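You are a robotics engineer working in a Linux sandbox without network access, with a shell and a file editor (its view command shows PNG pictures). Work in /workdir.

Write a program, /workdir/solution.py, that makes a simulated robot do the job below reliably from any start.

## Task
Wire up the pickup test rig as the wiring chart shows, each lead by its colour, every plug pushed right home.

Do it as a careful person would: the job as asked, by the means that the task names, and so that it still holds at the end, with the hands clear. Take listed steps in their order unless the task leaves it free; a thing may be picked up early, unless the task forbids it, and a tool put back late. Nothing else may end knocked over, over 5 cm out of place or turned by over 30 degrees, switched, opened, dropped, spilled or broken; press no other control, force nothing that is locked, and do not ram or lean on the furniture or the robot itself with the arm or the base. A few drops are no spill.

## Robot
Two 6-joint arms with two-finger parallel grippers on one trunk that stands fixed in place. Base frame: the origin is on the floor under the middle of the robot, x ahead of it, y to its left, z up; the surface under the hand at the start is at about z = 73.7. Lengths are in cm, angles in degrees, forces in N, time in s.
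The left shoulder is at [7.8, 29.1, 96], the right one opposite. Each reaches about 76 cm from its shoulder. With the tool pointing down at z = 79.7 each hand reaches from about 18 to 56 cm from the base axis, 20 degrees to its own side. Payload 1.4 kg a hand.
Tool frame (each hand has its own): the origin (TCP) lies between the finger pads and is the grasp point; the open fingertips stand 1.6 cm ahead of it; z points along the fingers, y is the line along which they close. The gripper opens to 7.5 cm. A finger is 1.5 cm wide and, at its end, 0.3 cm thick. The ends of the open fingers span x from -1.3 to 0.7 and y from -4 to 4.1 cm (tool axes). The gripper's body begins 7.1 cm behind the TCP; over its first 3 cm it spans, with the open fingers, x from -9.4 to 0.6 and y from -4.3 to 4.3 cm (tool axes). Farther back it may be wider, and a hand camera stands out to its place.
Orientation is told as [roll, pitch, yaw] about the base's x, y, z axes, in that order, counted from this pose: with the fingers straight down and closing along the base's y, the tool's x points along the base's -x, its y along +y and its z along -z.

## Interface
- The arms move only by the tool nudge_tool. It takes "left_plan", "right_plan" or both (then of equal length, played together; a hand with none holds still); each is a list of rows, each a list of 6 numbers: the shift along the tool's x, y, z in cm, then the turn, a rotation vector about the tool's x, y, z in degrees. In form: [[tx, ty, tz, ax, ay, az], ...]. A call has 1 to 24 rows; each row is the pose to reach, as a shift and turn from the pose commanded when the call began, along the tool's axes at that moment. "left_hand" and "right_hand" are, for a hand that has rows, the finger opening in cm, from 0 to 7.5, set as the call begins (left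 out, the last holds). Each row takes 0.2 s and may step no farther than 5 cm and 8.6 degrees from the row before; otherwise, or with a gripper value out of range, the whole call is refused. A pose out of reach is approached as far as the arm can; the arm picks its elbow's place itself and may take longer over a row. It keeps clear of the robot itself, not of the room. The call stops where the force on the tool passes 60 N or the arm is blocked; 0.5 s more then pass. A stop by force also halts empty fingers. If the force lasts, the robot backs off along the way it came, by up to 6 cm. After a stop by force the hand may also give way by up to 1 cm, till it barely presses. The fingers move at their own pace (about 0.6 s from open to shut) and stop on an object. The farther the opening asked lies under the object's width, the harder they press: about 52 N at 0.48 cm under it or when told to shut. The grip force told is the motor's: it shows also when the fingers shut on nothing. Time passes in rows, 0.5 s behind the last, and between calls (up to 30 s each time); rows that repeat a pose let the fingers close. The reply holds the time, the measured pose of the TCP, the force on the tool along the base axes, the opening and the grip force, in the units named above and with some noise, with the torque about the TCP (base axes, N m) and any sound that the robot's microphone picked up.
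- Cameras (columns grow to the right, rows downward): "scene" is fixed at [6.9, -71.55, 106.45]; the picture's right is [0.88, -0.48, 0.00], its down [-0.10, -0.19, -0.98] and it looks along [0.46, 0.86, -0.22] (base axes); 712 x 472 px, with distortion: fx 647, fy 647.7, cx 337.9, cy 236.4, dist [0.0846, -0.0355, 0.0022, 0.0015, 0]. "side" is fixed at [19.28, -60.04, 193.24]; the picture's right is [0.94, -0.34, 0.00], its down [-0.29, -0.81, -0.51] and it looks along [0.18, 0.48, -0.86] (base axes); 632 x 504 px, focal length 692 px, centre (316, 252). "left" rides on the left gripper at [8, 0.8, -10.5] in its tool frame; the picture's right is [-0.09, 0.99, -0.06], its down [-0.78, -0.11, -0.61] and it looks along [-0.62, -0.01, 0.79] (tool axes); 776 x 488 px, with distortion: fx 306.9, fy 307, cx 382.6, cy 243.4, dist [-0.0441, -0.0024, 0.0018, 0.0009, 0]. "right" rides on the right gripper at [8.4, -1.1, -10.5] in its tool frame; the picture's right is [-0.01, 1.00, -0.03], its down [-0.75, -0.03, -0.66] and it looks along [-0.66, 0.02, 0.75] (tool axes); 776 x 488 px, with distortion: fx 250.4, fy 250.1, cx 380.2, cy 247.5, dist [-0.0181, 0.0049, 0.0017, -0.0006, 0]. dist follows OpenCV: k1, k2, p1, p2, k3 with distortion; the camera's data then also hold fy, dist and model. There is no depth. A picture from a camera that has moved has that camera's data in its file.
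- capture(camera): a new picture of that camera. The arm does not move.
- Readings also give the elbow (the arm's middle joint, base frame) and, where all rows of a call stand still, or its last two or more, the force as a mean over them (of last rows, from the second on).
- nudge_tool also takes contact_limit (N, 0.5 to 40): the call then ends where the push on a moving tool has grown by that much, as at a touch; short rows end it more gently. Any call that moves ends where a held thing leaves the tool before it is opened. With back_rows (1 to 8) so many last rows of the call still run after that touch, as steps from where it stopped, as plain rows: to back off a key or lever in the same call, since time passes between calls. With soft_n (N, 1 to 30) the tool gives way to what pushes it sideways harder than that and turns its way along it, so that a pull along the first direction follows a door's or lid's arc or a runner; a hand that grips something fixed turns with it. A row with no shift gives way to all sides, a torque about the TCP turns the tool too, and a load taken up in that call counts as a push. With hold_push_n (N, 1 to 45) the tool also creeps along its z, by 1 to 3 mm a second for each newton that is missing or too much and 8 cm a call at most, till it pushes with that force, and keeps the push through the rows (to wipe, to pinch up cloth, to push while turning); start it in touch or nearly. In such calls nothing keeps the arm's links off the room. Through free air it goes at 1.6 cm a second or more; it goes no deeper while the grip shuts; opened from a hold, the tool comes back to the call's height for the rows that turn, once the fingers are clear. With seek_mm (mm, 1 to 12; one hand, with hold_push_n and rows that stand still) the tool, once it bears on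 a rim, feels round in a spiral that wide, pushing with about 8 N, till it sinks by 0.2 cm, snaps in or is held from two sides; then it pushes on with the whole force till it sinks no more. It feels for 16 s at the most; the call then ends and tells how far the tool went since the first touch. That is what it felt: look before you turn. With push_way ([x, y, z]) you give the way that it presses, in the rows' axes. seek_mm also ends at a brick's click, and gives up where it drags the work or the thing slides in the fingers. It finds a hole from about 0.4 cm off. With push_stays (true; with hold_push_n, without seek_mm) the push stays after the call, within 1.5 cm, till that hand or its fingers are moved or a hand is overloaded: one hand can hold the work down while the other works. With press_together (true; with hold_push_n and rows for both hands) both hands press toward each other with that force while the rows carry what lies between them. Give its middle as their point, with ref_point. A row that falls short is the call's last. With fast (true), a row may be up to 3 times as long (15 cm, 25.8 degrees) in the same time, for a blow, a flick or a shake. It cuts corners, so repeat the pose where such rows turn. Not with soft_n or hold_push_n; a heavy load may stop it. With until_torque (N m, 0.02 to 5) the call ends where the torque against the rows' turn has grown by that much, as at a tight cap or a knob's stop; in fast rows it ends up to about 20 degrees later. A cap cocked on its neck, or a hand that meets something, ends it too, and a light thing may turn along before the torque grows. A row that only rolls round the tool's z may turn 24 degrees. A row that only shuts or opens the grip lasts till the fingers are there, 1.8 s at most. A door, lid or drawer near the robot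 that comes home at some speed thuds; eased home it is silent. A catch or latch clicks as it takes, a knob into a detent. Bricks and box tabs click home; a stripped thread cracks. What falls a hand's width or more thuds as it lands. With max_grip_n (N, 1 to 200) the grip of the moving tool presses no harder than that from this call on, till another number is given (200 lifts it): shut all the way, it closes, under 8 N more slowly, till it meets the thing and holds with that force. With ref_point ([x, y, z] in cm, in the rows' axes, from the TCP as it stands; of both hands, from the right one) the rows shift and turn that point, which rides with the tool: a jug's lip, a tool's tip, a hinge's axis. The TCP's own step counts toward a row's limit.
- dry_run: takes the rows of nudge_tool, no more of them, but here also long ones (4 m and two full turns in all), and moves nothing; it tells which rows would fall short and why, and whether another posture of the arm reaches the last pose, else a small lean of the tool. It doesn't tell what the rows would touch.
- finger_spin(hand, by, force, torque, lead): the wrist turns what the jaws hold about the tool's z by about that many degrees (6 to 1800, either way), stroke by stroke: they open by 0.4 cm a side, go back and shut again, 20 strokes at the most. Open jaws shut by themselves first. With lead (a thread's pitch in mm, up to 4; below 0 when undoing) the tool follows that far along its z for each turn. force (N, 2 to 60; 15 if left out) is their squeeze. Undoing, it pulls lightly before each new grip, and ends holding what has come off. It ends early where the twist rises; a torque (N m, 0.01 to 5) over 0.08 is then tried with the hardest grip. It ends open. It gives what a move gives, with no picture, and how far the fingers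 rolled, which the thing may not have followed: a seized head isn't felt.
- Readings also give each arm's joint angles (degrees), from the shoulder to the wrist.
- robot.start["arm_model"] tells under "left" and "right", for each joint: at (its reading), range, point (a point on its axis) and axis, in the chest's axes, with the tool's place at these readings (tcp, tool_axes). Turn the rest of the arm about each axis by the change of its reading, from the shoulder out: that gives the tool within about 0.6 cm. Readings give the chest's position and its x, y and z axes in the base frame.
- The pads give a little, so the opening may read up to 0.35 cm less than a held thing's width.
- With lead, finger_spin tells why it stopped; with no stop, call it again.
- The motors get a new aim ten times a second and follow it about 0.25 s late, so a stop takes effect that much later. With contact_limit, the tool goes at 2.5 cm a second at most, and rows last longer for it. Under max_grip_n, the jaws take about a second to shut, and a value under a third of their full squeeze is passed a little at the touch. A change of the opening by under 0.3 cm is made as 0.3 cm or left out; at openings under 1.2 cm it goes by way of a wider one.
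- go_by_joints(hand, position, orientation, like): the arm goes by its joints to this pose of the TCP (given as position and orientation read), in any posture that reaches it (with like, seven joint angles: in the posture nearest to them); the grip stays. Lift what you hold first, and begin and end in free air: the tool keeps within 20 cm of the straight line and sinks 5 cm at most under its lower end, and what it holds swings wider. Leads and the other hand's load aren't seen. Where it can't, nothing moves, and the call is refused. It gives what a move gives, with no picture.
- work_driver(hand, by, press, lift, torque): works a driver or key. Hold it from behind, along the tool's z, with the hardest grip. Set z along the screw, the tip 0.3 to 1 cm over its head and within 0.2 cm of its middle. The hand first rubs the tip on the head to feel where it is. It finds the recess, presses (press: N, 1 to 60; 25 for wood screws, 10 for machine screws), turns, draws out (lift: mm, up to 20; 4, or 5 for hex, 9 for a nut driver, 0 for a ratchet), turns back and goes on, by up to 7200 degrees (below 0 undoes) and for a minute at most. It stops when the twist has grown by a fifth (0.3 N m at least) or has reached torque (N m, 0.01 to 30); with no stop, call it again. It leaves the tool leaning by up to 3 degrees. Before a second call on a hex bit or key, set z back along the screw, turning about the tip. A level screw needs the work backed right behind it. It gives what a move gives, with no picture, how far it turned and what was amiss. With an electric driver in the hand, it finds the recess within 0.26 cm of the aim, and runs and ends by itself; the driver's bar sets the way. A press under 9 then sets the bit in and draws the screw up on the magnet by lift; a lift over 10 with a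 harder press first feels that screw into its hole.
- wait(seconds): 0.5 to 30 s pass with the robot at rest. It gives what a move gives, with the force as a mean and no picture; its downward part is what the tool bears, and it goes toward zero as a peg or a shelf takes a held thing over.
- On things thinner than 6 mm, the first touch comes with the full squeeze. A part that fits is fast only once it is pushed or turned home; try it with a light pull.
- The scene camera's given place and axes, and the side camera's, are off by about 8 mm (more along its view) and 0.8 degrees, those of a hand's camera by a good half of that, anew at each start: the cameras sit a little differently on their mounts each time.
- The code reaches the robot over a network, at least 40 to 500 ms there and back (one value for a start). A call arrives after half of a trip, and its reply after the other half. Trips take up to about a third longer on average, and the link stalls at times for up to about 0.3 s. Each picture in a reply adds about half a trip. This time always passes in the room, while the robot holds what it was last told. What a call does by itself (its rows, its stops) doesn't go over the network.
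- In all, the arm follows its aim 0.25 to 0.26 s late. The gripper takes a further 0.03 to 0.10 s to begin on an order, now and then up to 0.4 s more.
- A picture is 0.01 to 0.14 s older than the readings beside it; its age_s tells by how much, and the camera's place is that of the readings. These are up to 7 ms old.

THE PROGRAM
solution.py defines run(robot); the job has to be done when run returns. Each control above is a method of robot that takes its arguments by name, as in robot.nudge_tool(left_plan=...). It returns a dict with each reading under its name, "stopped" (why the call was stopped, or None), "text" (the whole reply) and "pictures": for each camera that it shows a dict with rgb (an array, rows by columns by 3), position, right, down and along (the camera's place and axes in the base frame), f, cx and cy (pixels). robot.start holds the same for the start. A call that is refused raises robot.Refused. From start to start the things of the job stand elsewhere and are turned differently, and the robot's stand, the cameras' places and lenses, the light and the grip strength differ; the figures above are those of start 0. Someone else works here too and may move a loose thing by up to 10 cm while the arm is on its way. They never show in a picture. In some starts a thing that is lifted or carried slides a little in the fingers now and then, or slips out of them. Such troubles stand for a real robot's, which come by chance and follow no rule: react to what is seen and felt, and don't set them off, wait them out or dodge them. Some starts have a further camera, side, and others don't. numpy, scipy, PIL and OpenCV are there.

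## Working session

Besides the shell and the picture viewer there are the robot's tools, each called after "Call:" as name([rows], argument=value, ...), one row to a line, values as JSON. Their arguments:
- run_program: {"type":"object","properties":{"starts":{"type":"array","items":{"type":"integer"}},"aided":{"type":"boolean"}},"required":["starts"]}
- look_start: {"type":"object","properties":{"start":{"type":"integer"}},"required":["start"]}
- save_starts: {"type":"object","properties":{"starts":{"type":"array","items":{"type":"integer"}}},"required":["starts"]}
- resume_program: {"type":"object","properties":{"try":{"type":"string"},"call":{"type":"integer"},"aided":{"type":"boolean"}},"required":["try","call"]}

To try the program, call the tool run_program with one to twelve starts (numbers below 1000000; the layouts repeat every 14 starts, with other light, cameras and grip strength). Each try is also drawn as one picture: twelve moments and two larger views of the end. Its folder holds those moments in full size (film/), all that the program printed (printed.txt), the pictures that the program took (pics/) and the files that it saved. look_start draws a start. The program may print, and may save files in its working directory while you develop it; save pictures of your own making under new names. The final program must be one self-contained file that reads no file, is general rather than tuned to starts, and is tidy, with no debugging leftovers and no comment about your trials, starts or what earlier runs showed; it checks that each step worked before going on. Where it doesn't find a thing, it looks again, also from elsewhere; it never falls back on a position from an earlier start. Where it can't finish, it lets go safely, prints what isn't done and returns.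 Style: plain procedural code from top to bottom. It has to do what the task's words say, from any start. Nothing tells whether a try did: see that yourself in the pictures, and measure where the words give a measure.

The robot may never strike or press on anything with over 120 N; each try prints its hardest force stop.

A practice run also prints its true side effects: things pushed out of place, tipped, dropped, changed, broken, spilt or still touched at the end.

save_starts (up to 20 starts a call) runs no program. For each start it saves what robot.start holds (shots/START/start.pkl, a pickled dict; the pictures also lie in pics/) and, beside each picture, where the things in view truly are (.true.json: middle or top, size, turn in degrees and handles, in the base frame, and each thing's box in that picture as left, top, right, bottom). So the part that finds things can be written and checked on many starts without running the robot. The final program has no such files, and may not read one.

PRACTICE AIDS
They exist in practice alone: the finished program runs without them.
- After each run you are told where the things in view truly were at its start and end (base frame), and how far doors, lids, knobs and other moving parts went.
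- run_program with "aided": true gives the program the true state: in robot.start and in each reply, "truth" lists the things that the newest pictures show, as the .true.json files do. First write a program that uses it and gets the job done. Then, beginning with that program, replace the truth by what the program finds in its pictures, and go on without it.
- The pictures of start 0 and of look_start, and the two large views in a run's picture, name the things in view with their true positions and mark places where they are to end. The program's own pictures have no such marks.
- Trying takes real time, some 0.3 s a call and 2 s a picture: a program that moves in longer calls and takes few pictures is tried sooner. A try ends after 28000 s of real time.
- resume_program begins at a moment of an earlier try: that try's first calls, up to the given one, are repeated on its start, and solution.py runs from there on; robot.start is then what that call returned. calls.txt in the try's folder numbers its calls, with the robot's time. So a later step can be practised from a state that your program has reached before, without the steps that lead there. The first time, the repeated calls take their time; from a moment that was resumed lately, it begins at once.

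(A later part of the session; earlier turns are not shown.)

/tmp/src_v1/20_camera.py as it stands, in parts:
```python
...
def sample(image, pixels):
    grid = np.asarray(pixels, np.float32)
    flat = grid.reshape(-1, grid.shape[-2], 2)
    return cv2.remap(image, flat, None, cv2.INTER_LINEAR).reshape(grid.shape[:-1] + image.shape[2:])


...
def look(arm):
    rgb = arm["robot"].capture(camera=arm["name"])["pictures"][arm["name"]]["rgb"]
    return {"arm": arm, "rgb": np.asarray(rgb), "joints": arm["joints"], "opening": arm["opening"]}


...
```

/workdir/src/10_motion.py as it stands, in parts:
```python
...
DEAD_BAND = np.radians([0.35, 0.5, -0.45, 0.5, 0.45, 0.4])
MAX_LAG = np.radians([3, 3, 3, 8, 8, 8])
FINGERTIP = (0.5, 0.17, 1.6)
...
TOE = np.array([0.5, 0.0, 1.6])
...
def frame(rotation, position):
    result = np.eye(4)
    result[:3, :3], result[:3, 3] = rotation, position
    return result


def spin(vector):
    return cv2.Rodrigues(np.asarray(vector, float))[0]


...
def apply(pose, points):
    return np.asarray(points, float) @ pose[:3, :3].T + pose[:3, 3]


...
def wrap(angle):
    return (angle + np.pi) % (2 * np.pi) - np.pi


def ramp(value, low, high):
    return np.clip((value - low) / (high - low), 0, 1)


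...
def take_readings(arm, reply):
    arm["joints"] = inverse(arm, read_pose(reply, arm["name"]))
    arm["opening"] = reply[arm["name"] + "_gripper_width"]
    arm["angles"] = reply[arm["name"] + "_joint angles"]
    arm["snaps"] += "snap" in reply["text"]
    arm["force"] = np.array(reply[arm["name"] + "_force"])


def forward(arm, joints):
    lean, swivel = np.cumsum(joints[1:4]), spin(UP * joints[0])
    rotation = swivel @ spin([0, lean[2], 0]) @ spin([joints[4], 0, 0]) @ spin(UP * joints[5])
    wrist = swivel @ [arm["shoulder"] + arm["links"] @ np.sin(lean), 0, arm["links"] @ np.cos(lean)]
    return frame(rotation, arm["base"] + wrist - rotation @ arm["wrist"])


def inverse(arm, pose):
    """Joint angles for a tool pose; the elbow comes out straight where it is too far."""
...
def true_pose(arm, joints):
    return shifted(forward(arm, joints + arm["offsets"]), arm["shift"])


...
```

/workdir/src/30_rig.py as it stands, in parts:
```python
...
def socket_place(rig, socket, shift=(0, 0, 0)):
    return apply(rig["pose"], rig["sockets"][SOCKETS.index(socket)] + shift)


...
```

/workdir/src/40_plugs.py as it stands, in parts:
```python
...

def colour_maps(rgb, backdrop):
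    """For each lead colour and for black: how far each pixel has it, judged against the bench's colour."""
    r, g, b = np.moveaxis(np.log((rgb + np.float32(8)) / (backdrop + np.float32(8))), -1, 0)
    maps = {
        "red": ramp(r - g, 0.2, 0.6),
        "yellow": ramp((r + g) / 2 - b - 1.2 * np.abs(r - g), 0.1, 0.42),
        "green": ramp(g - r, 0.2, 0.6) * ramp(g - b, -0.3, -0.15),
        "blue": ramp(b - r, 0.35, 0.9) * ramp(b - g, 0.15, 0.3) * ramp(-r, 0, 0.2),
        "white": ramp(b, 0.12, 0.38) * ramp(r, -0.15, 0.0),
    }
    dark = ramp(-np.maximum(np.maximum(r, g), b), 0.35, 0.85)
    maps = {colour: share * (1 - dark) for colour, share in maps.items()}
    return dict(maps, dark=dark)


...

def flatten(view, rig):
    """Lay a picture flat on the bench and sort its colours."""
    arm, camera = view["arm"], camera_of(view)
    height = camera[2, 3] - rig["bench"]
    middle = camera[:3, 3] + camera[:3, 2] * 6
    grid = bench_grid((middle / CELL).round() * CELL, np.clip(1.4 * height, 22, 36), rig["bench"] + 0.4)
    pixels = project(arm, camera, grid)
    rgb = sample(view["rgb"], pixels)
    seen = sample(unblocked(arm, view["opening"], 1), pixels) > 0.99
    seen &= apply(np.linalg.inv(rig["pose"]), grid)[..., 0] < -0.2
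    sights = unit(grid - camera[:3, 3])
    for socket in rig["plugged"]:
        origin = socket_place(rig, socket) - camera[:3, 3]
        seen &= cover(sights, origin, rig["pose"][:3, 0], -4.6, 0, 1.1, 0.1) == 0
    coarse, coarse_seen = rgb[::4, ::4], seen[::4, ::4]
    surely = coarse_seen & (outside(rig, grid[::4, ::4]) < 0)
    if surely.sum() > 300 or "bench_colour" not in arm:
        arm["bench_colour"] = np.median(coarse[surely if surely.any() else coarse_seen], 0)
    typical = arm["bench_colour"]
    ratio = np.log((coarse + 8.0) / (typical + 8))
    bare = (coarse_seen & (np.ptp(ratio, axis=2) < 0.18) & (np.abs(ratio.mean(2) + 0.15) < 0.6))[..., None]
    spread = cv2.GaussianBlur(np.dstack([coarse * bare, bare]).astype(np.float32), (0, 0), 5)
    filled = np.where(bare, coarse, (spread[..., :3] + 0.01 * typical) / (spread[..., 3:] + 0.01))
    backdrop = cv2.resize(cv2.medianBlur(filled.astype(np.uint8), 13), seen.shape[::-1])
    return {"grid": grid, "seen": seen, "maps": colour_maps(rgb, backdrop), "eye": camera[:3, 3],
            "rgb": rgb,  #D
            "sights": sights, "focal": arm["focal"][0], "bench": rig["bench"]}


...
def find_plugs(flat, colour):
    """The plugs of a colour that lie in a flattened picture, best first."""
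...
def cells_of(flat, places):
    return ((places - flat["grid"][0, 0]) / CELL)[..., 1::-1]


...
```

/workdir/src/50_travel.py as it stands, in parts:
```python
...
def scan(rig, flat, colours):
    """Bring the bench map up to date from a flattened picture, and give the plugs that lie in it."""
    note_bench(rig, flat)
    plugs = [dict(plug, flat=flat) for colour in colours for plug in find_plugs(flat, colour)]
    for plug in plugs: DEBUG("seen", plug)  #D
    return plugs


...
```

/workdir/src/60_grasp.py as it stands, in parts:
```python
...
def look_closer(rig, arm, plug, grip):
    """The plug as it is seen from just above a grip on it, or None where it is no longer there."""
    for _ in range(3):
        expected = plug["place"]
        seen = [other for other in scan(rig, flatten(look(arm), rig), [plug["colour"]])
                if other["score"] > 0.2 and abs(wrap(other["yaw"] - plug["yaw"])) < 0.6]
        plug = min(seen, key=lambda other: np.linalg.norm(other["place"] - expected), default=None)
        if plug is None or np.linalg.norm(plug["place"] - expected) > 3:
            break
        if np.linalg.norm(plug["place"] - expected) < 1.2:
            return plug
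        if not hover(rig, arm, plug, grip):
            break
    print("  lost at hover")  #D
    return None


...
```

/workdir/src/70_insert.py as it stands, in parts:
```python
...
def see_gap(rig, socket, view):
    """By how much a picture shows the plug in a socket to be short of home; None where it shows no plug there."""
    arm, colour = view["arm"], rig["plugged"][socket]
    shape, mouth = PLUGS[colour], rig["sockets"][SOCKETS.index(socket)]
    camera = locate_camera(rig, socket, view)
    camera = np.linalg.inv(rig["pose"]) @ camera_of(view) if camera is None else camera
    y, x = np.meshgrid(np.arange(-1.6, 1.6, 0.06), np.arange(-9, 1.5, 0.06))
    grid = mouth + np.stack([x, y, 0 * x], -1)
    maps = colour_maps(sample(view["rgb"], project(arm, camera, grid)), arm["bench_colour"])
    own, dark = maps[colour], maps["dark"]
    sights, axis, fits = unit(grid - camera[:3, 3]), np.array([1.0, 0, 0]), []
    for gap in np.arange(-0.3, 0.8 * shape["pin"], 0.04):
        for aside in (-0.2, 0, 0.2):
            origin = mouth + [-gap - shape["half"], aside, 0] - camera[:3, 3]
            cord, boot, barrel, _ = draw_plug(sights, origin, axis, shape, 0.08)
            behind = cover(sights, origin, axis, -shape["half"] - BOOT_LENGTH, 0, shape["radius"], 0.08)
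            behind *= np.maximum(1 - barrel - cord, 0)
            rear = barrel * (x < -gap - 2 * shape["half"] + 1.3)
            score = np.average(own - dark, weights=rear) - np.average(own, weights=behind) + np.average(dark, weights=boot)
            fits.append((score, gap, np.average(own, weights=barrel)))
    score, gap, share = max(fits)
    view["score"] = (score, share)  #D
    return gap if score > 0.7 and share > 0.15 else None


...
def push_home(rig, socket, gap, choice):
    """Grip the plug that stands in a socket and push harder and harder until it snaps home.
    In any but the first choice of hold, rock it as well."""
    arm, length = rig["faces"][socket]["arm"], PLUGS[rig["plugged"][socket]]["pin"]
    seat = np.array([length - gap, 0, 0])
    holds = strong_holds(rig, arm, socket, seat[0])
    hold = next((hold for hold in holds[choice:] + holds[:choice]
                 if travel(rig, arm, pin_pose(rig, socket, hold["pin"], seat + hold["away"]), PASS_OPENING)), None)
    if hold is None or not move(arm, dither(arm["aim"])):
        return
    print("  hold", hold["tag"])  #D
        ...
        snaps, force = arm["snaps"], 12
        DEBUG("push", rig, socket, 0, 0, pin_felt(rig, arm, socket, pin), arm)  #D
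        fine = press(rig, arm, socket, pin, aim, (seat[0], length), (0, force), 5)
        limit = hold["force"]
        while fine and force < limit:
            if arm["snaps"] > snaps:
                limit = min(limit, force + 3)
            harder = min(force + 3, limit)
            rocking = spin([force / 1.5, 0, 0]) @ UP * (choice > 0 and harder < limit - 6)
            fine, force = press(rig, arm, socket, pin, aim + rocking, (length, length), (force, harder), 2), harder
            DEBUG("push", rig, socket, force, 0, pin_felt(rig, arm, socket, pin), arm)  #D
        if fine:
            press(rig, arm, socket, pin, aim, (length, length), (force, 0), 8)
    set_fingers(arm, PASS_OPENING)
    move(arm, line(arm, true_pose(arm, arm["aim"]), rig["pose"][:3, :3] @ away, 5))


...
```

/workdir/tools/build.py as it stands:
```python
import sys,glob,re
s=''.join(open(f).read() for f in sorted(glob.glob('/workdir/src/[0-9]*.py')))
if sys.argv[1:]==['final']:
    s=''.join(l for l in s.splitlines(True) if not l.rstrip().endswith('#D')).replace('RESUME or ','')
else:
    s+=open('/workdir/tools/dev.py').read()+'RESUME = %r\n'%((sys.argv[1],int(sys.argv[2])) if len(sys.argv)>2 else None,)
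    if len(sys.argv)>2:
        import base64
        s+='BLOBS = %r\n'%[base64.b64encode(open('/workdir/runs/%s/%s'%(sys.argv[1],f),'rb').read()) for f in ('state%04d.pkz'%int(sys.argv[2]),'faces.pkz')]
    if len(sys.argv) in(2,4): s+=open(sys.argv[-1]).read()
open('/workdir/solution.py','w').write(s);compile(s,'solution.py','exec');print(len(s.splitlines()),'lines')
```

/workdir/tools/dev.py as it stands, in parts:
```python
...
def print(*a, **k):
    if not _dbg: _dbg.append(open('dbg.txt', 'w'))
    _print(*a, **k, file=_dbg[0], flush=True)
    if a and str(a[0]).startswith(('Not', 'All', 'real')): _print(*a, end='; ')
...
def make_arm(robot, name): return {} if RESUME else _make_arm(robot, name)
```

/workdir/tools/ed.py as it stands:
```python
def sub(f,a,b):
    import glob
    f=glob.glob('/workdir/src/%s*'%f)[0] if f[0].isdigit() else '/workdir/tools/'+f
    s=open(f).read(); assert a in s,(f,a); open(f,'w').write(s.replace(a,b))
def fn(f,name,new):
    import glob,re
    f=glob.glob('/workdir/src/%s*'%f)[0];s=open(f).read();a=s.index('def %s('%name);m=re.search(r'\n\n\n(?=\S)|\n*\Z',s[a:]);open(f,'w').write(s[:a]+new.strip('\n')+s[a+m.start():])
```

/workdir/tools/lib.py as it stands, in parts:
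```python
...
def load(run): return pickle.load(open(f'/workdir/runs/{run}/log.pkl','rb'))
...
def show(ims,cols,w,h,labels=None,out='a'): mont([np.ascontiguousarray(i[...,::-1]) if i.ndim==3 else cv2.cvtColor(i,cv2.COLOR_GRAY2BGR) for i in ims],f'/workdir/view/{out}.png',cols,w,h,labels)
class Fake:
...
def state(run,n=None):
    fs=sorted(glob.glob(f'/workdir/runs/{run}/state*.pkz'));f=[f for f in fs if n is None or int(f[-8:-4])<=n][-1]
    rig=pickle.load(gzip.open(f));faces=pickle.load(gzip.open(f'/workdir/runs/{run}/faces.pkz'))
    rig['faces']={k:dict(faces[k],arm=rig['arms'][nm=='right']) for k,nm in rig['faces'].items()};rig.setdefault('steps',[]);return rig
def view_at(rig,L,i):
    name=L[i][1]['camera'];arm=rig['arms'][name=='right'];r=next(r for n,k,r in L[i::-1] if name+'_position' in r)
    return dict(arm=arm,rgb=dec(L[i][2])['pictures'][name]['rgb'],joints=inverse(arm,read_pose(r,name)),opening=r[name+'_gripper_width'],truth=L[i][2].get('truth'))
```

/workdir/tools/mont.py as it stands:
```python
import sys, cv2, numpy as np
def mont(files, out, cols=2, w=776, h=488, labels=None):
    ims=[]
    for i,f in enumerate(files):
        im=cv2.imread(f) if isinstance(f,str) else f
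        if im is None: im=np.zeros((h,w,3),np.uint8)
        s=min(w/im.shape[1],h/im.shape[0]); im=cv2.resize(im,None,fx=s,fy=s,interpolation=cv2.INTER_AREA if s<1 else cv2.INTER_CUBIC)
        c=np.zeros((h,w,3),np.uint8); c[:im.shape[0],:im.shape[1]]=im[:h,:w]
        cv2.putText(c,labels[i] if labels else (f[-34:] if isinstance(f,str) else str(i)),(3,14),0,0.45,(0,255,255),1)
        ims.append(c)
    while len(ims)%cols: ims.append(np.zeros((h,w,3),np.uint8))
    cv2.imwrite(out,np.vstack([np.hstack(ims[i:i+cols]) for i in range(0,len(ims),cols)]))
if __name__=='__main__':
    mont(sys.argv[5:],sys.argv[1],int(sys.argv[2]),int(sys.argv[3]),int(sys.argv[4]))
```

```bash
cd /workdir && cat > /tmp/t.py <<'E'
exec(open('/workdir/tools/lib.py').read())
D=pickle.load(open('/tmp/white.pkl','rb'))
_cm=colour_maps;K={}
def colour_maps(rgb,bd):
    K['l']=np.log((rgb+np.float32(8))/(bd+np.float32(8)));return _cm(rgb,bd)
R=[];FP=[];ims=[];lab=[]
for run,rig,V in D[int(sys.argv[1])::2]:
    for v in V:
        flat=flatten(v,rig);r,g,b=np.moveaxis(K['l'],-1,0);m=flat['maps']
        grey=ramp(b-r,0.07,0.16)*ramp(b,-0.3,-0.12)*(1-cv2.dilate(np.maximum(m['blue'],m['green']),np.ones((5,5))))
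        f2=dict(flat,maps=dict(m,white=np.maximum(m['white'],grey)))
        P=[find_plugs(f,'white') for f in (flat,f2)]
        for t in v['truth']:
            c=np.array(t['centre'])
            if c[2]>rig['bench']+2.2 or np.linalg.norm((c-flat['eye'])[:2])>18 or sample(flat['seen'].astype(np.float32),cells_of(flat,c[None,None]))[0,0]<1: continue
            q=[min([p for p in ps if np.linalg.norm((p['place']-c)[:2])<2.2],key=lambda p:-p['score'],default=None) for ps in P]
            row=[run,v['i'],v['opening']<5,v['arm']['name']]
            for p in q: row.append((p['score'],*(p['place']-c)[:2],np.degrees(wrap(2*(p['yaw']-np.radians(t['yaw']+90))))/2,p['yaw']) if p else (0,np.nan,np.nan,np.nan,np.nan))
            R.append(row)
        for k,ps in enumerate(P):
            for p in ps:
                if p['score']>.25 and not any(np.linalg.norm((p['place']-t['centre'])[:2])<2.2 for t in v['truth']): FP.append((k,run,v['i'],p['place'][:2].round(),round(p['score'],2)))
pickle.dump((R,FP),open('/tmp/wr%s.pkl'%sys.argv[1],'wb'))
E
cat > /tmp/u.py <<'E'
import pickle,numpy as np
np.set_printoptions(suppress=True,linewidth=200,precision=2)
a,b=[pickle.load(open('/tmp/wr%d.pkl'%i,'rb')) for i in (0,1)];R=a[0]+b[0];FP=a[1]+b[1]
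for h in (False,True):
    A=np.array([r[4] for r in R if r[2]==h]);B=np.array([r[5] for r in R if r[2]==h])
    print('hover',h,len(A))
    for X in (A,B): print('  score pct',np.percentile(X[:,0],[0,3,10,25,50,90]),'yaw',np.nanpercentile(abs(X[:,3]),[50,80,90]))
    d=B[:,1:3]-A[:,1:3];al=d[:,0]*np.cos(A[:,4])+d[:,1]*np.sin(A[:,4]);sd=-d[:,0]*np.sin(A[:,4])+d[:,1]*np.cos(A[:,4])
    print('  along',np.nanpercentile(al,[0,5,50,95,100]),'side',np.nanpercentile(sd,[0,5,50,95,100]))
for r in R:
    if r[5][0]<.35 or r[4][0]<.25 or abs(r[4][4]-r[5][4])%6.2>.3: print(r[:4],np.array(r[4]),np.array(r[5]))
print([sum(f[0]==k and f[4]>s for f in FP) for k in (0,1) for s in (.25,.5)]);print([f for f in FP if f[4]>.45])
E
export OMP_NUM_THREADS=1; python3 /tmp/t.py 0 & python3 /tmp/t.py 1; wait; python3 /tmp/u.py
```

```text
hover False 136
  score pct [0.38 0.57 0.64 0.75 0.82 0.92] yaw [ 0.96  3.93 10.28]
  score pct [0.58 0.77 0.83 0.89 0.94 0.98] yaw [ 0.79  3.16 10.2 ]
  along [-0.02 -0.01  0.    0.02  0.05] side [-0.2  -0.06  0.    0.04  0.08]
hover True 112
  score pct [0.   0.   0.21 0.44 0.61 0.88] yaw [ 0.94  3.9  11.76]
  score pct [0.11 0.42 0.67 0.72 0.82 0.95] yaw [0.78 3.47 9.66]
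  along [-0.1  -0.07  0.01  0.07  0.09] side [-0.22 -0.14  0.01  0.05  0.1 ]
['025_start26', 108, True, 'left'] [ 0. nan nan nan nan] [ 0.13  0.43 -0.04  1.29  2.62]
['026_start34', 105, True, 'left'] [ 0. nan nan nan nan] [ 0.11  0.51 -1.06 -0.1   2.63]
['027_start49', 106, True, 'right'] [ 0. nan nan nan nan] [0.23 1.64 1.39 3.56 0.86]
['027_start51', 142, True, 'right'] [ 0. nan nan nan nan] [ 0.67 -0.45  0.72  3.49  0.29]
['026_start32', 107, True, 'right'] [ 0.2   1.33  0.54  0.51 -2.56] [ 0.85  1.33  0.51  0.79 -2.55]
['026_start41', 190, True, 'right'] [ 0. nan nan nan nan] [ 0.81 -0.07  0.53 -9.69  0.44]
['027_start43', 105, True, 'left'] [ 0. nan nan nan nan] [ 0.92  0.63  0.58 -0.84 -2.65]
['027_start43', 105, True, 'left'] [ 0. nan nan nan nan] [ 0.4   0.82  0.55 -1.33 -2.92]
['027_start43', 144, True, 'right'] [ 0. nan nan nan nan] [ 0.69 -0.36  0.49 -0.19  2.67]
['027_start43', 159, True, 'right'] [ 0. nan nan nan nan] [ 0.7  -0.31  0.45 -0.47  2.66]
['027_start47', 113, True, 'right'] [ 0.23 -0.42  0.29  0.78  2.77] [ 0.67 -0.49  0.27  0.66  2.77]
['027_start47', 116, True, 'right'] [ 0. nan nan nan nan] [ 0.67 -0.38  0.22  0.64  2.77]
['027_start47', 161, True, 'right'] [ 0. nan nan nan nan] [ 0.78 -0.42  0.4   2.32  0.04]
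['027_start47', 178, True, 'right'] [ 0.23 -0.3   0.4  -2.96  1.82] [ 0.69 -0.25  0.45  0.06  1.87]
[np.int64(6), np.int64(1), np.int64(23), np.int64(6)]
[(1, '025_start17', 141, array([15.,  8.]), np.float64(0.59)), (1, '025_start17', 144, array([15.,  8.]), np.float64(0.56)), (1, '025_start20', 179, array([ 42., -20.]), np.float64(0.57)), (1, '026_start39', 185, array([15.,  7.]), np.float64(0.59)), (1, '027_start51', 251, array([13.,  9.]), np.float64(0.65)), (1, '025_start25', 197, array([15.,  7.]), np.float64(0.53)), (1, '027_start43', 144, array([14., 11.]), np.float64(0.46)), (1, '027_start43', 159, array([14., 11.]), np.float64(0.49)), (0, '027_start43', 174, array([14., 11.]), np.float64(0.52)), (1, '027_start50', 105, array([15., 23.]), np.float64(0.48))]
```

```bash
cd /workdir && cat > /tmp/e.py <<'E'
exec(open('/workdir/tools/ed.py').read())
sub('40','''def colour_maps(rgb, backdrop):
    """For each lead colour and for black: how far each pixel has it, judged against the bench's colour."""
''','''def colour_maps(rgb, backdrop, shaded=False):
    """For each lead colour and for black: how far each pixel has it, judged against the bench's colour.
    Where the hand may cast its shade, grey counts as white."""
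''')
sub('40','''    dark = ramp(-np.maximum(np.maximum(r, g), b), 0.35, 0.85)
''','''    if shaded:
        coloured = cv2.dilate(np.maximum(maps["blue"], maps["green"]), np.ones((5, 5)))
        maps["white"] = np.maximum(maps["white"], ramp(b - r, 0.07, 0.16) * ramp(b, -0.3, -0.12) * (1 - coloured))
    dark = ramp(-np.maximum(np.maximum(r, g), b), 0.35, 0.85)
''')
sub('40','def flatten(view, rig):','def flatten(view, rig, shaded=False):')
sub('40','colour_maps(rgb, backdrop), "eye"','colour_maps(rgb, backdrop, shaded), "eye"')
sub('60','''        expected = plug["place"]
        seen = [other for other in scan(rig, flatten(look(arm), rig), [plug["colour"]])
''','''        expected, flat = plug["place"], flatten(look(arm), rig, shaded=plug["colour"] == "white")
        seen = [other for other in scan(rig, flat, [plug["colour"]])
''')
E
python3 /tmp/e.py; cat > /tmp/t.py <<'E'
exec(open('/workdir/tools/lib.py').read())
_cm=colour_maps;K={}
def colour_maps(rgb,bd,s=False): return _cm(rgb,bd,K['s'])
for run in sorted(os.path.basename(r) for k in ('025','026','027') for r in glob.glob(f'/workdir/runs/{k}_*'))[int(sys.argv[1])::2]:
    L=load(run);rig=state(run);o=[]
    for i,(n,kw,r) in enumerate(L):
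        if n=='capture' and kw.get('gap',[0])[0]=='white':
            v=view_at(rig,L,i);x=[]
            for K['s'] in (False,True):
                g=see_gap(rig,kw['gap'][1],v);x.append('%.2f(%.1f)'%(9 if g is None else g,v['score'][0]))
            o.append('/'.join(x))
    print(run[-2:],' '.join(o))
E
export OMP_NUM_THREADS=1; python3 /tmp/t.py 0 > /tmp/o0 & python3 /tmp/t.py 1; wait; cat /tmp/o0
```

```text
18 0.86(1.4)/0.94(1.6) -0.14(1.4)/-0.06(1.6) 1.54(1.4)/1.58(1.6) 0.98(1.3)/1.02(1.6) -0.22(1.3)/-0.14(1.6) -0.14(1.3)/-0.14(1.6) -0.14(1.4)/-0.10(1.5)
25 -0.18(1.3)/-0.06(1.4) 1.02(1.2)/1.10(1.4) -0.10(1.2)/-0.02(1.4) -0.14(1.1)/-0.02(1.4) -0.14(1.3)/-0.02(1.4)
27 0.22(1.4)/0.22(1.5) -0.14(1.4)/-0.10(1.5) 0.82(1.4)/0.82(1.6) -0.10(1.4)/-0.02(1.5) -0.10(1.3)/-0.06(1.5) -0.14(1.4)/-0.14(1.5)
32 -0.14(1.2)/-0.10(1.6) 0.58(1.0)/0.58(1.6) -0.06(1.1)/-0.06(1.6) -0.10(1.0)/-0.10(1.5) -0.14(1.2)/-0.14(1.6)
38 0.86(1.0)/0.82(1.5) -0.14(1.2)/-0.10(1.5) 0.58(1.2)/0.62(1.5) -0.14(1.0)/-0.14(1.4) -0.14(1.2)/-0.14(1.5) -0.14(1.1)/-0.10(1.5) -0.14(1.1)/-0.14(1.4) -0.14(1.2)/-0.10(1.5) -0.14(1.1)/-0.14(1.5) -0.14(1.2)/-0.10(1.5)
41 -0.26(1.3)/-0.18(1.6) -0.22(1.3)/-0.14(1.6) -0.22(1.3)/-0.14(1.6) -0.22(1.3)/-0.14(1.6)
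43 0.94(1.2)/0.94(1.6) -0.14(1.2)/-0.10(1.5) 0.90(1.1)/0.90(1.6) -0.10(1.0)/-0.10(1.5) -0.14(1.1)/-0.10(1.5) -0.14(1.2)/-0.14(1.6)
47 -0.22(1.1)/-0.14(1.5) -0.18(1.0)/-0.18(1.5) -0.14(1.0)/-0.18(1.5) -0.10(1.1)/-0.06(1.5)
50 0.62(1.4)/0.66(1.5) -0.10(1.4)/-0.06(1.5) 0.86(1.4)/0.90(1.4) -0.02(1.3)/-0.02(1.3) -0.14(1.4)/-0.10(1.4) -0.02(1.3)/0.02(1.3)
52 0.94(1.4)/0.98(1.6) -0.14(1.3)/-0.10(1.6) 0.34(1.3)/0.38(1.6) -0.14(1.3)/-0.10(1.6) -0.14(1.3)/-0.10(1.6) -0.14(1.3)/-0.06(1.6)
17 2.30(1.2)/2.38(1.4) -0.14(1.3)/-0.10(1.6) 0.74(1.2)/0.82(1.5) -0.14(1.1)/-0.14(1.5) -0.14(1.2)/-0.14(1.6) -0.22(1.3)/-0.14(1.6)
20 -0.26(1.2)/-0.18(1.5) 0.90(1.2)/0.94(1.6) -0.14(1.2)/-0.14(1.5) -0.14(1.1)/-0.14(1.5) -0.14(1.2)/-0.10(1.6)
26 1.74(1.2)/1.78(1.5) -0.14(1.1)/-0.10(1.4) 9.00(0.9)/0.78(1.4) 9.00(1.0)/-0.10(1.4) -0.10(1.0)/-0.10(1.4) -0.14(1.1)/-0.14(1.4)
28 0.98(1.3)/1.06(1.4) -0.14(1.3)/-0.06(1.4) 0.70(1.3)/0.82(1.4) -0.14(1.2)/-0.10(1.5) -0.14(1.2)/-0.10(1.5) -0.14(1.4)/-0.06(1.5) -0.14(1.3)/-0.10(1.5) -0.14(1.4)/-0.06(1.5) -0.14(1.3)/-0.06(1.5) -0.14(1.4)/-0.02(1.5)
34 -0.14(1.5)/-0.10(1.6) 0.38(1.4)/0.42(1.6) -0.14(1.4)/-0.10(1.6) -0.14(1.4)/-0.14(1.6) -0.14(1.5)/-0.10(1.5) -0.14(1.4)/-0.14(1.6) -0.14(1.4)/-0.14(1.5)
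39 -0.22(1.3)/-0.18(1.6) 1.46(1.2)/1.50(1.5) -0.14(1.2)/-0.10(1.5) -0.14(1.2)/-0.10(1.5) -0.14(1.4)/-0.06(1.6)
42 0.86(1.4)/0.90(1.4) -0.10(1.4)/-0.06(1.4) 0.86(1.4)/0.90(1.4) -0.10(1.4)/-0.06(1.5) -0.10(1.4)/-0.06(1.5) -0.10(1.3)/-0.02(1.3)
44 0.82(1.4)/0.90(1.6) -0.14(1.4)/-0.10(1.6) 1.18(1.4)/1.22(1.4) -0.14(1.5)/-0.10(1.6) -0.14(1.4)/-0.10(1.6) -0.18(1.4)/-0.14(1.6)
49 -0.14(1.4)/-0.14(1.6) 1.26(1.3)/1.30(1.6) -0.02(1.3)/-0.02(1.6) -0.02(1.3)/-0.02(1.5) -0.14(1.4)/-0.10(1.6)
51 0.82(1.0)/0.82(1.5) 9.00(0.9)/-0.14(1.4) 1.18(0.9)/1.18(1.4) -0.10(1.0)/-0.10(1.4) 9.00(0.8)/-0.14(1.4) -0.14(1.0)/-0.14(1.4)
```

```bash
cd /workdir && python3 - <<'E'
exec(open('/workdir/tools/ed.py').read())
sub('70','grid)), arm["bench_colour"])','grid)), arm["bench_colour"], shaded=True)')
E
cat > /tmp/t.py <<'E'
exec(open('/workdir/tools/lib.py').read())
for run in sorted(os.path.basename(r) for k in ('025','026','027') for r in glob.glob(f'/workdir/runs/{k}_*'))[int(sys.argv[1])::2]:
    L=load(run);rig=state(run);o=[]
    for i,(n,kw,r) in enumerate(L[:103]):
        if n=='capture' and i>15:
            v=view_at(rig,L,i);toe=apply(true_pose(v['arm'],v['joints']),TOE)
            for s in rig['plugged']:
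                if v['opening']<2 and np.linalg.norm(toe-socket_place(rig,s,(-4,0,4)))<6.5:
                    g=see_gap(rig,s,v);o.append((v['score'][0],v['score'][1],s,g))
    print(run[-2:],len(o),'%.2f %.2f %s'%max(o)[:3],[x for x in o if x[3] is not None],end=' | ')
E
export OMP_NUM_THREADS=1; python3 /tmp/t.py 0 > /tmp/o0 & python3 /tmp/t.py 1; wait; cat /tmp/o0
```

```text
18 26 0.42 0.00 B [] | 25 31 0.50 0.34 IN [] | 27 28 0.46 0.00 B [] | 32 26 0.45 0.00 B [] | 38 24 0.40 0.08 tuner OUT [] | 41 27 0.33 0.00 C [] | 43 26 0.52 0.00 NECK [] | 47 26 0.42 0.00 B [] | 50 26 0.29 0.43 INPUT [] | 52 27 0.49 0.11 tuner OUT [] | 17 28 0.39 0.00 A [] | 20 28 0.44 0.00 C [] | 26 27 0.49 0.08 IN [] | 28 24 0.40 0.27 IN [] | 34 28 0.29 0.00 B [] | 39 28 0.54 0.69 IN [] | 42 26 0.70 0.69 IN [(np.float64(0.7014194195907175), np.float64(0.6858979031169437), 'IN', np.float64(0.5799999999999996))] | 44 27 0.45 0.00 B [] | 49 27 0.43 0.00 C [] | 51 28 0.39 0.00 C [] | 
```

```bash
cd /workdir && python3 - <<'E'
exec(open('/workdir/tools/ed.py').read())
sub('70','score > 0.7 and share','score > 0.75 and share')
sub('70','(choice > 0 and harder < limit - 6)','((0 if choice else 20) < harder < limit - 6)')
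sub('70','''until it snaps home.
    In any but the first choice of hold, rock it as well."""''','''until it snaps home, rocking it where it is stiff."""''')
E
grep -h "held back" runs/02[5-7]*/dbg.txt | cut -c1-120; cat > /tmp/t.py <<'E'
exec(open('/workdir/tools/lib.py').read())
for run in sorted(os.path.basename(r) for k in ('026','027') for r in glob.glob(f'/workdir/runs/{k}_*')):
    L=load(run);F=Fake(L);A={n:make_arm(F,n) for n in ('left','right')};G=[]
    for i,(n,kw,r) in enumerate(L):
        if n=='go_by_joints': a=A[kw['hand']];a['aim']=a['joints']
        if n=='nudge_tool':
            nm='left' if 'left_plan' in kw else 'right';a=A[nm];row=np.array(kw[nm+'_plan'][-1])
            a['aim']=inverse(a,forward(a,a['aim'])@frame(spin(np.radians(row[3:])),row[:3]));take_readings(a,r)
            if r['stopped'] or 'out of reach' in r['text']: a['aim']=a['joints']
            if np.linalg.norm(a['force'])<5: G.append(np.degrees(a['joints']-a['aim']))
    G=np.abs(G);print(run[-2:],np.sort(G,0)[-1],np.sort(G,0)[-5])
E
OMP_NUM_THREADS=1 python3 /tmp/t.py
```

```text
NOTE held back [-12.7  -4.3  28.7] [ 0.01 -3.46  0.54  1.94 -0.14 -0.07]
NOTE held back [  4.9 -29.1  -8.6] [ -7.29   1.56  -1.48 -11.97  19.97   1.28]
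NOTE held back [  1.5 -11.7   4.1] [-2.74 -1.5  -1.81 -6.36 11.83  0.85]
NOTE held back [10.7 -4.7 -9.2] [-1.44  1.7  -1.44 -9.1   2.48 -1.63]
NOTE held back [ 9.9 -6.2 -6.2] [ -2.23   0.85  -1.19 -12.52   7.1    1.59]
NOTE held back [-5.1 -6.8 20.6] [-0.66 -3.   -0.44  3.49 -0.81 -0.2 ]
NOTE held back [  0.6 -15.6  -7.4] [ -3.55   1.66  -1.09 -10.99  11.37   2.84]
NOTE held back [-5.2  1.6  3.2] [-0.14 -6.12 -1.05  2.1   0.54  0.12]
NOTE held back [ 0.7 -6.   0. ] [-1.19  0.66 -0.3  -0.02  8.86 -0.05]
NOTE held back [-0.7 -8.6 -0.2] [-2.15 -0.13  1.2   3.74  9.32 -2.95]
NOTE held back [ -0.3 -12.2   0.4] [-2.85  0.4   1.2   4.68 10.56 -3.66]
NOTE held back [  0.1 -10.4   0.3] [-2.65  0.09  1.2   4.38  9.85 -3.55]
NOTE held back [ -1.  -11.9   1.1] [-2.88  0.12  1.24  5.03 10.61 -3.84]
NOTE held back [ 1.  -9.2  0.8] [-2.39  0.25  1.18  3.49  9.04 -3.32]
NOTE held back [  0.4 -11.1   0.2] [-2.56  0.1   1.35  4.26  9.63 -3.56]
NOTE held back [  0.1 -10.8   0.2] [-2.65 -0.14  1.38  4.51  9.57 -3.65]
NOTE held back [ 7.   9.5 -5.8] [ 4.2   1.52 -0.24 -1.82 -9.44  1.14]
NOTE held back [10.6  5.  -9.6] [ 3.67  4.04  0.57 -5.89 -7.3   1.12]
NOTE held back [ 7.2  6.6 -4.8] [ 3.75  1.05  0.88 -0.43 -6.3   0.89]
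NOTE held back [ 4.9  9.  -1.6] [ 3.62  1.38  0.49  7.12 -8.72  0.63]
NOTE held back [14.5  4.6 -9.6] [ 4.44  3.85  0.33 -2.5  -8.1   4.56]
NOTE held back [ 10.5   0.8 -18. ] [ 2.19  4.52  1.   -8.7  -8.65 -2.37]
NOTE held back [-1.4 -1.  -0.1] [-0.21 -1.75  3.13 -1.66 -0.26 -0.15]
28 [1.25 2.33 2.47 8.56 3.9  1.34] [1.09 1.92 2.12 4.96 1.71 0.97]
32 [1.51 1.75 1.76 6.09 3.77 1.2 ] [0.63 1.49 1.39 3.91 1.49 0.81]
34 [1.03 2.43 2.42 7.73 4.6  1.27] [0.85 2.04 1.9  5.81 1.62 0.98]
38 [1.28 2.67 2.22 6.14 2.03 0.99] [0.77 1.94 1.86 4.06 1.13 0.77]
39 [1.04 1.7  1.78 8.54 2.34 0.82] [0.62 1.55 1.18 4.05 0.96 0.7 ]
41 [1.06 1.59 2.29 7.76 2.67 1.32] [0.68 1.34 1.23 5.   1.48 0.73]
42 [1.12 2.27 3.13 6.1  1.8  1.15] [0.84 1.81 1.71 2.75 1.24 0.87]
43 [0.92 1.96 1.81 5.02 1.52 1.1 ] [0.85 1.77 1.24 3.05 1.44 0.82]
44 [1.48 1.99 1.67 5.59 2.06 1.52] [0.89 1.6  1.41 3.26 1.59 0.94]
47 [1.28 1.61 1.88 7.47 3.04 1.36] [0.66 1.3  1.51 5.25 1.33 0.81]
49 [1.47 2.46 2.72 6.17 2.07 2.11] [1.37 2.03 2.4  4.42 1.21 1.19]
50 [0.98 1.45 2.01 6.99 2.76 0.85] [0.83 1.25 1.41 2.51 1.49 0.78]
51 [0.98 2.07 1.37 5.64 1.89 1.35] [0.84 1.86 1.12 3.23 1.59 0.85]
52 [1.43 1.8  2.23 7.09 2.1  1.07] [0.88 1.57 1.43 4.07 1.13 0.97]
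```

Call:
save_starts(starts=[1001,20002,300003,404040,55555,666661,777772,88883,999999,123456,234567,345678])

```text
shots/1001: start.pkl, pics/000_scene.true.json, pics/000_right.true.json, pics/000_left.true.json, pics/000_side.true.json
shots/20002: start.pkl, pics/000_scene.true.json, pics/000_right.true.json, pics/000_left.true.json, pics/000_side.true.json
shots/300003: start.pkl, pics/000_scene.true.json, pics/000_right.true.json, pics/000_left.true.json, pics/000_side.true.json
shots/404040: start.pkl, pics/000_scene.true.json, pics/000_right.true.json, pics/000_left.true.json, pics/000_side.true.json
shots/55555: start.pkl, pics/000_scene.true.json, pics/000_right.true.json, pics/000_left.true.json, pics/000_side.true.json
shots/666661: start.pkl, pics/000_scene.true.json, pics/000_right.true.json, pics/000_left.true.json, pics/000_side.true.json
shots/777772: start.pkl, pics/000_scene.true.json, pics/000_right.true.json, pics/000_left.true.json, pics/000_side.true.json
shots/88883: start.pkl, pics/000_scene.true.json, pics/000_right.true.json, pics/000_left.true.json, pics/000_side.true.json
shots/999999: start.pkl, pics/000_scene.true.json, pics/000_right.true.json, pics/000_left.true.json, pics/000_side.true.json
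shots/123456: start.pkl, pics/000_scene.true.json, pics/000_right.true.json, pics/000_left.true.json, pics/000_side.true.json
shots/234567: start.pkl, pics/000_scene.true.json, pics/000_right.true.json, pics/000_left.true.json, pics/000_side.true.json
shots/345678: start.pkl, pics/000_scene.true.json, pics/000_right.true.json, pics/000_left.true.json, pics/000_side.true.json
```

```bash
cd /workdir && sed -i 's/MAX_LAG = np.radians(\[3, 3, 3, 8, 8, 8\])/MAX_LAG = np.radians([3, 3.5, 4, 8, 8, 8])/' src/10_*.py && python3 - <<'E'
exec(open('/workdir/tools/lib.py').read())
ims=[];lab=[]
for s in [1001, 20002, 300003, 404040, 55555, 666661, 777772, 88883, 999999, 123456, 234567, 345678]:
    st=pickle.load(open(f'/workdir/shots/{s}/start.pkl','rb'));P=st['pictures'];p=P.get('side',P['scene'])
    d=np.array([72,5,88])-p['position'];u=p['cx']+p['f']*(d@p['right'])/(d@p['along']);v=p['cy']+p['f']*(d@p['down'])/(d@p['along'])
    ims.append(cv2.getRectSubPix(np.asarray(p['rgb']),(360,270),(float(u),float(v))));lab.append(str(s))
show(ims,4,400,300,lab)
E
```

```text
(no output)
```

View /workdir/view/a.png

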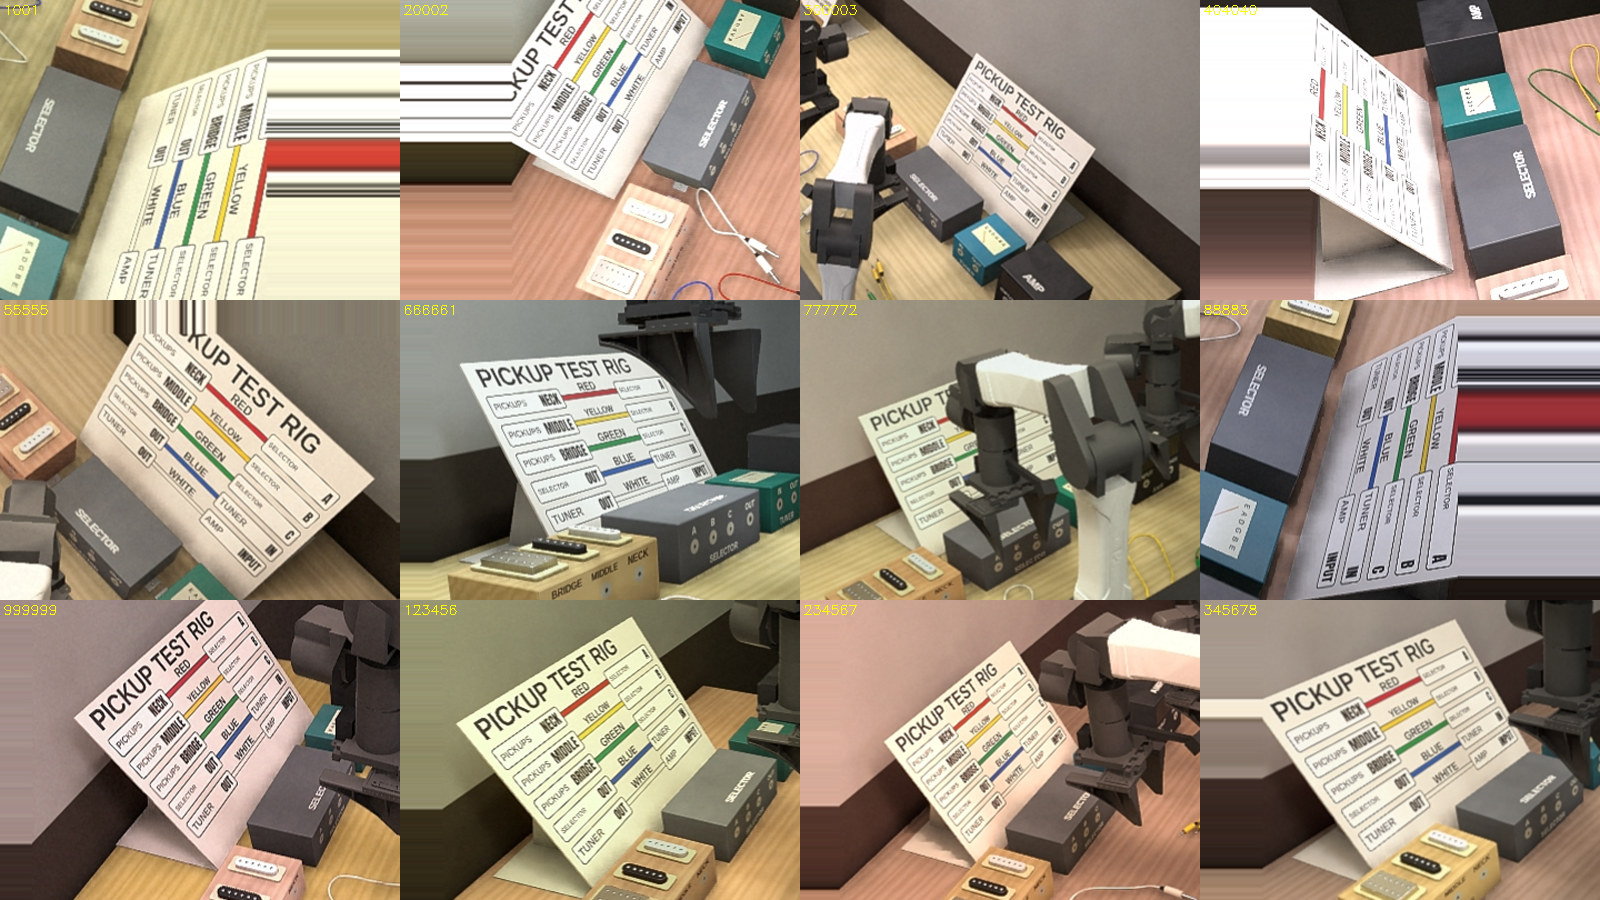

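```bash
cd /workdir && grep -n MAX_LAG src/10_*.py | head -1 && python3 tools/build.py final && awk 'length>120{print FNR": "length": "$0}' solution.py; cat > tools/lint.py <<'E'
import ast,re,builtins
s=open('/workdir/solution.py').read();t=ast.parse(s)
top=[n.name for n in t.body if isinstance(n,ast.FunctionDef)]+[x.id for n in t.body if isinstance(n,ast.Assign) for y in n.targets for x in ast.walk(y) if isinstance(x,ast.Name)]
used={x.id for x in ast.walk(t) if isinstance(x,ast.Name) and isinstance(x.ctx,ast.Load)}
print('unused top',[n for n in top if n not in used])
for f in t.body:
    if isinstance(f,ast.FunctionDef):
        st={x.id for x in ast.walk(f) if isinstance(x,ast.Name) and isinstance(x.ctx,ast.Store)}|{x.arg for x in ast.walk(f) if isinstance(x,ast.arg)}|{x.name for x in ast.walk(f) if isinstance(x,ast.FunctionDef) and x is not f}
        ld={x.id for x in ast.walk(f) if isinstance(x,ast.Name) and isinstance(x.ctx,ast.Load)}
        if st-ld-{'_'}: print(f.name,'unused',st-ld-{'_'})
        u=ld-st-set(top)-set(dir(builtins))-{'np','cv2','least_squares','Rotation'}
        if u: print(f.name,'undefined',u)
        if st&set(top): print(f.name,'shadows',st&set(top))
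keys=re.findall(r'"(\w+)"',s);print('once',[k for k in set(keys) if keys.count(k)==1])
print('prints',re.findall(r'.*print\(.*',s));print('blank runs',len(re.findall(r'\n{4,}',s)),re.findall(r'[^\n]\n\n# ---.*',s))
E
python3 tools/lint.py
```

```text
10:MAX_LAG = np.radians([3, 3.5, 4, 8, 8, 8])
1572 lines
439: 121:         seen = np.concatenate([white @ hole_errors(view, rig, camera_of(view)) for view, white in zip(views, whitening)])
494: 127:                 fine = [(a - c) / (2 * (a - 2 * b + c) - 1e-9) for a, b, c in (scores[v, u - 1:u + 2], scores[v - 1:v + 2, u])]
607: 123:     guesses = [np.r_[heading(yaw)[:2] * slide, yaw] for yaw in np.radians(range(360, 720, 20)) for slide in (-0.8, 0, 0.8)]
696: 122:     boxes += [([-5.5, y[socket] - 0.7, -1.2], [0, y[socket] + 0.7, 0.7]) for socket in rig["plugged"] if socket != spared]
739: 132:         level = [raised(rig, arm, joints, height) for a, b in zip(stops[1:-2], stops[2:-1]) for joints in np.linspace(a, b, 4)[:-1]]
1122: 122:         allowed &= np.linalg.norm(body[:, 0] - root, axis=1) < max(20, span + 5, np.linalg.norm(plug["place"] - root) - 8)
1145: 121:             yield {"cost": cost + 80 * ramp(crowding, 0.15, 0.3), "arm": arm, "grip": grip, "at": plug, "socket": socket}
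1161: 125:                     if any(grip_possible(rig, server, spot, dict(grip, tilt=0, roll=0, reversed=way), 10) for way in (0, 1)):
1217: 121:     inner, outer = (project(arm, arm["mount"], apply(pin, centres + spokes * (radius + step))) for step in (-0.06, 0.06))
1258: 122:     return frame(np.array([ahead, [0, 1, 0], up]).T, TOE + up * grip["radius"] + ahead * ((arm["load"][0] - TOE) @ ahead))
1309: 125:         poses = [pin_pose(rig, socket, pin @ frame(spin([0, -dip, 0]), np.zeros(3)), (-back, 0, 0)) for dip, back in choices]
1356: 124:             if arm["snaps"] > snaps or (reached > 0.4 * length and is_caught(rig, arm, socket, pin, aim + [reached, 0, 0])):
1423: 123:             score = np.average(own - dark, weights=rear) - np.average(own, weights=behind) + np.average(dark, weights=boot)
1438: 128:             poses = [pin_pose(rig, socket, pin, shift) for shift in (away + [depth, 0, 0], [depth, 0, 0], [shape["pin"], 0, 0])]
1440: 125:             if all(in_range(arm, joints, 1) and clearance(rig, arm, joints, PASS_OPENING, socket) > 0.3 for joints in stops):
1447: 125:     """Grip the plug that stands in a socket and push harder and harder until it snaps home, rocking it where it is stiff."""
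1482: 124:             rig["loose"].insert(0, {"colour": colour, "place": socket_place(rig, socket, (-6, 0, 0)), "yaw": 0, "score": 1})
unused top ['run']
calibrate shadows {'play'}
edge_strength shadows {'strength'}
wire_lead unused {'attempt'}
once ['_hand', 'cx', 'position', 'rest', 'axis', '_position', 'arm_model', 'fy', '_gripper_width', 'stride', 'cy', 'snap', 'rows', '_orientation', 'down', 'point', 'tool_axes', '_force', 'tcp', 'range']
prints ['    print("Not done: " + ", ".join(missing) if missing else "All ten plugs are home.")']
blank runs 1 []
```

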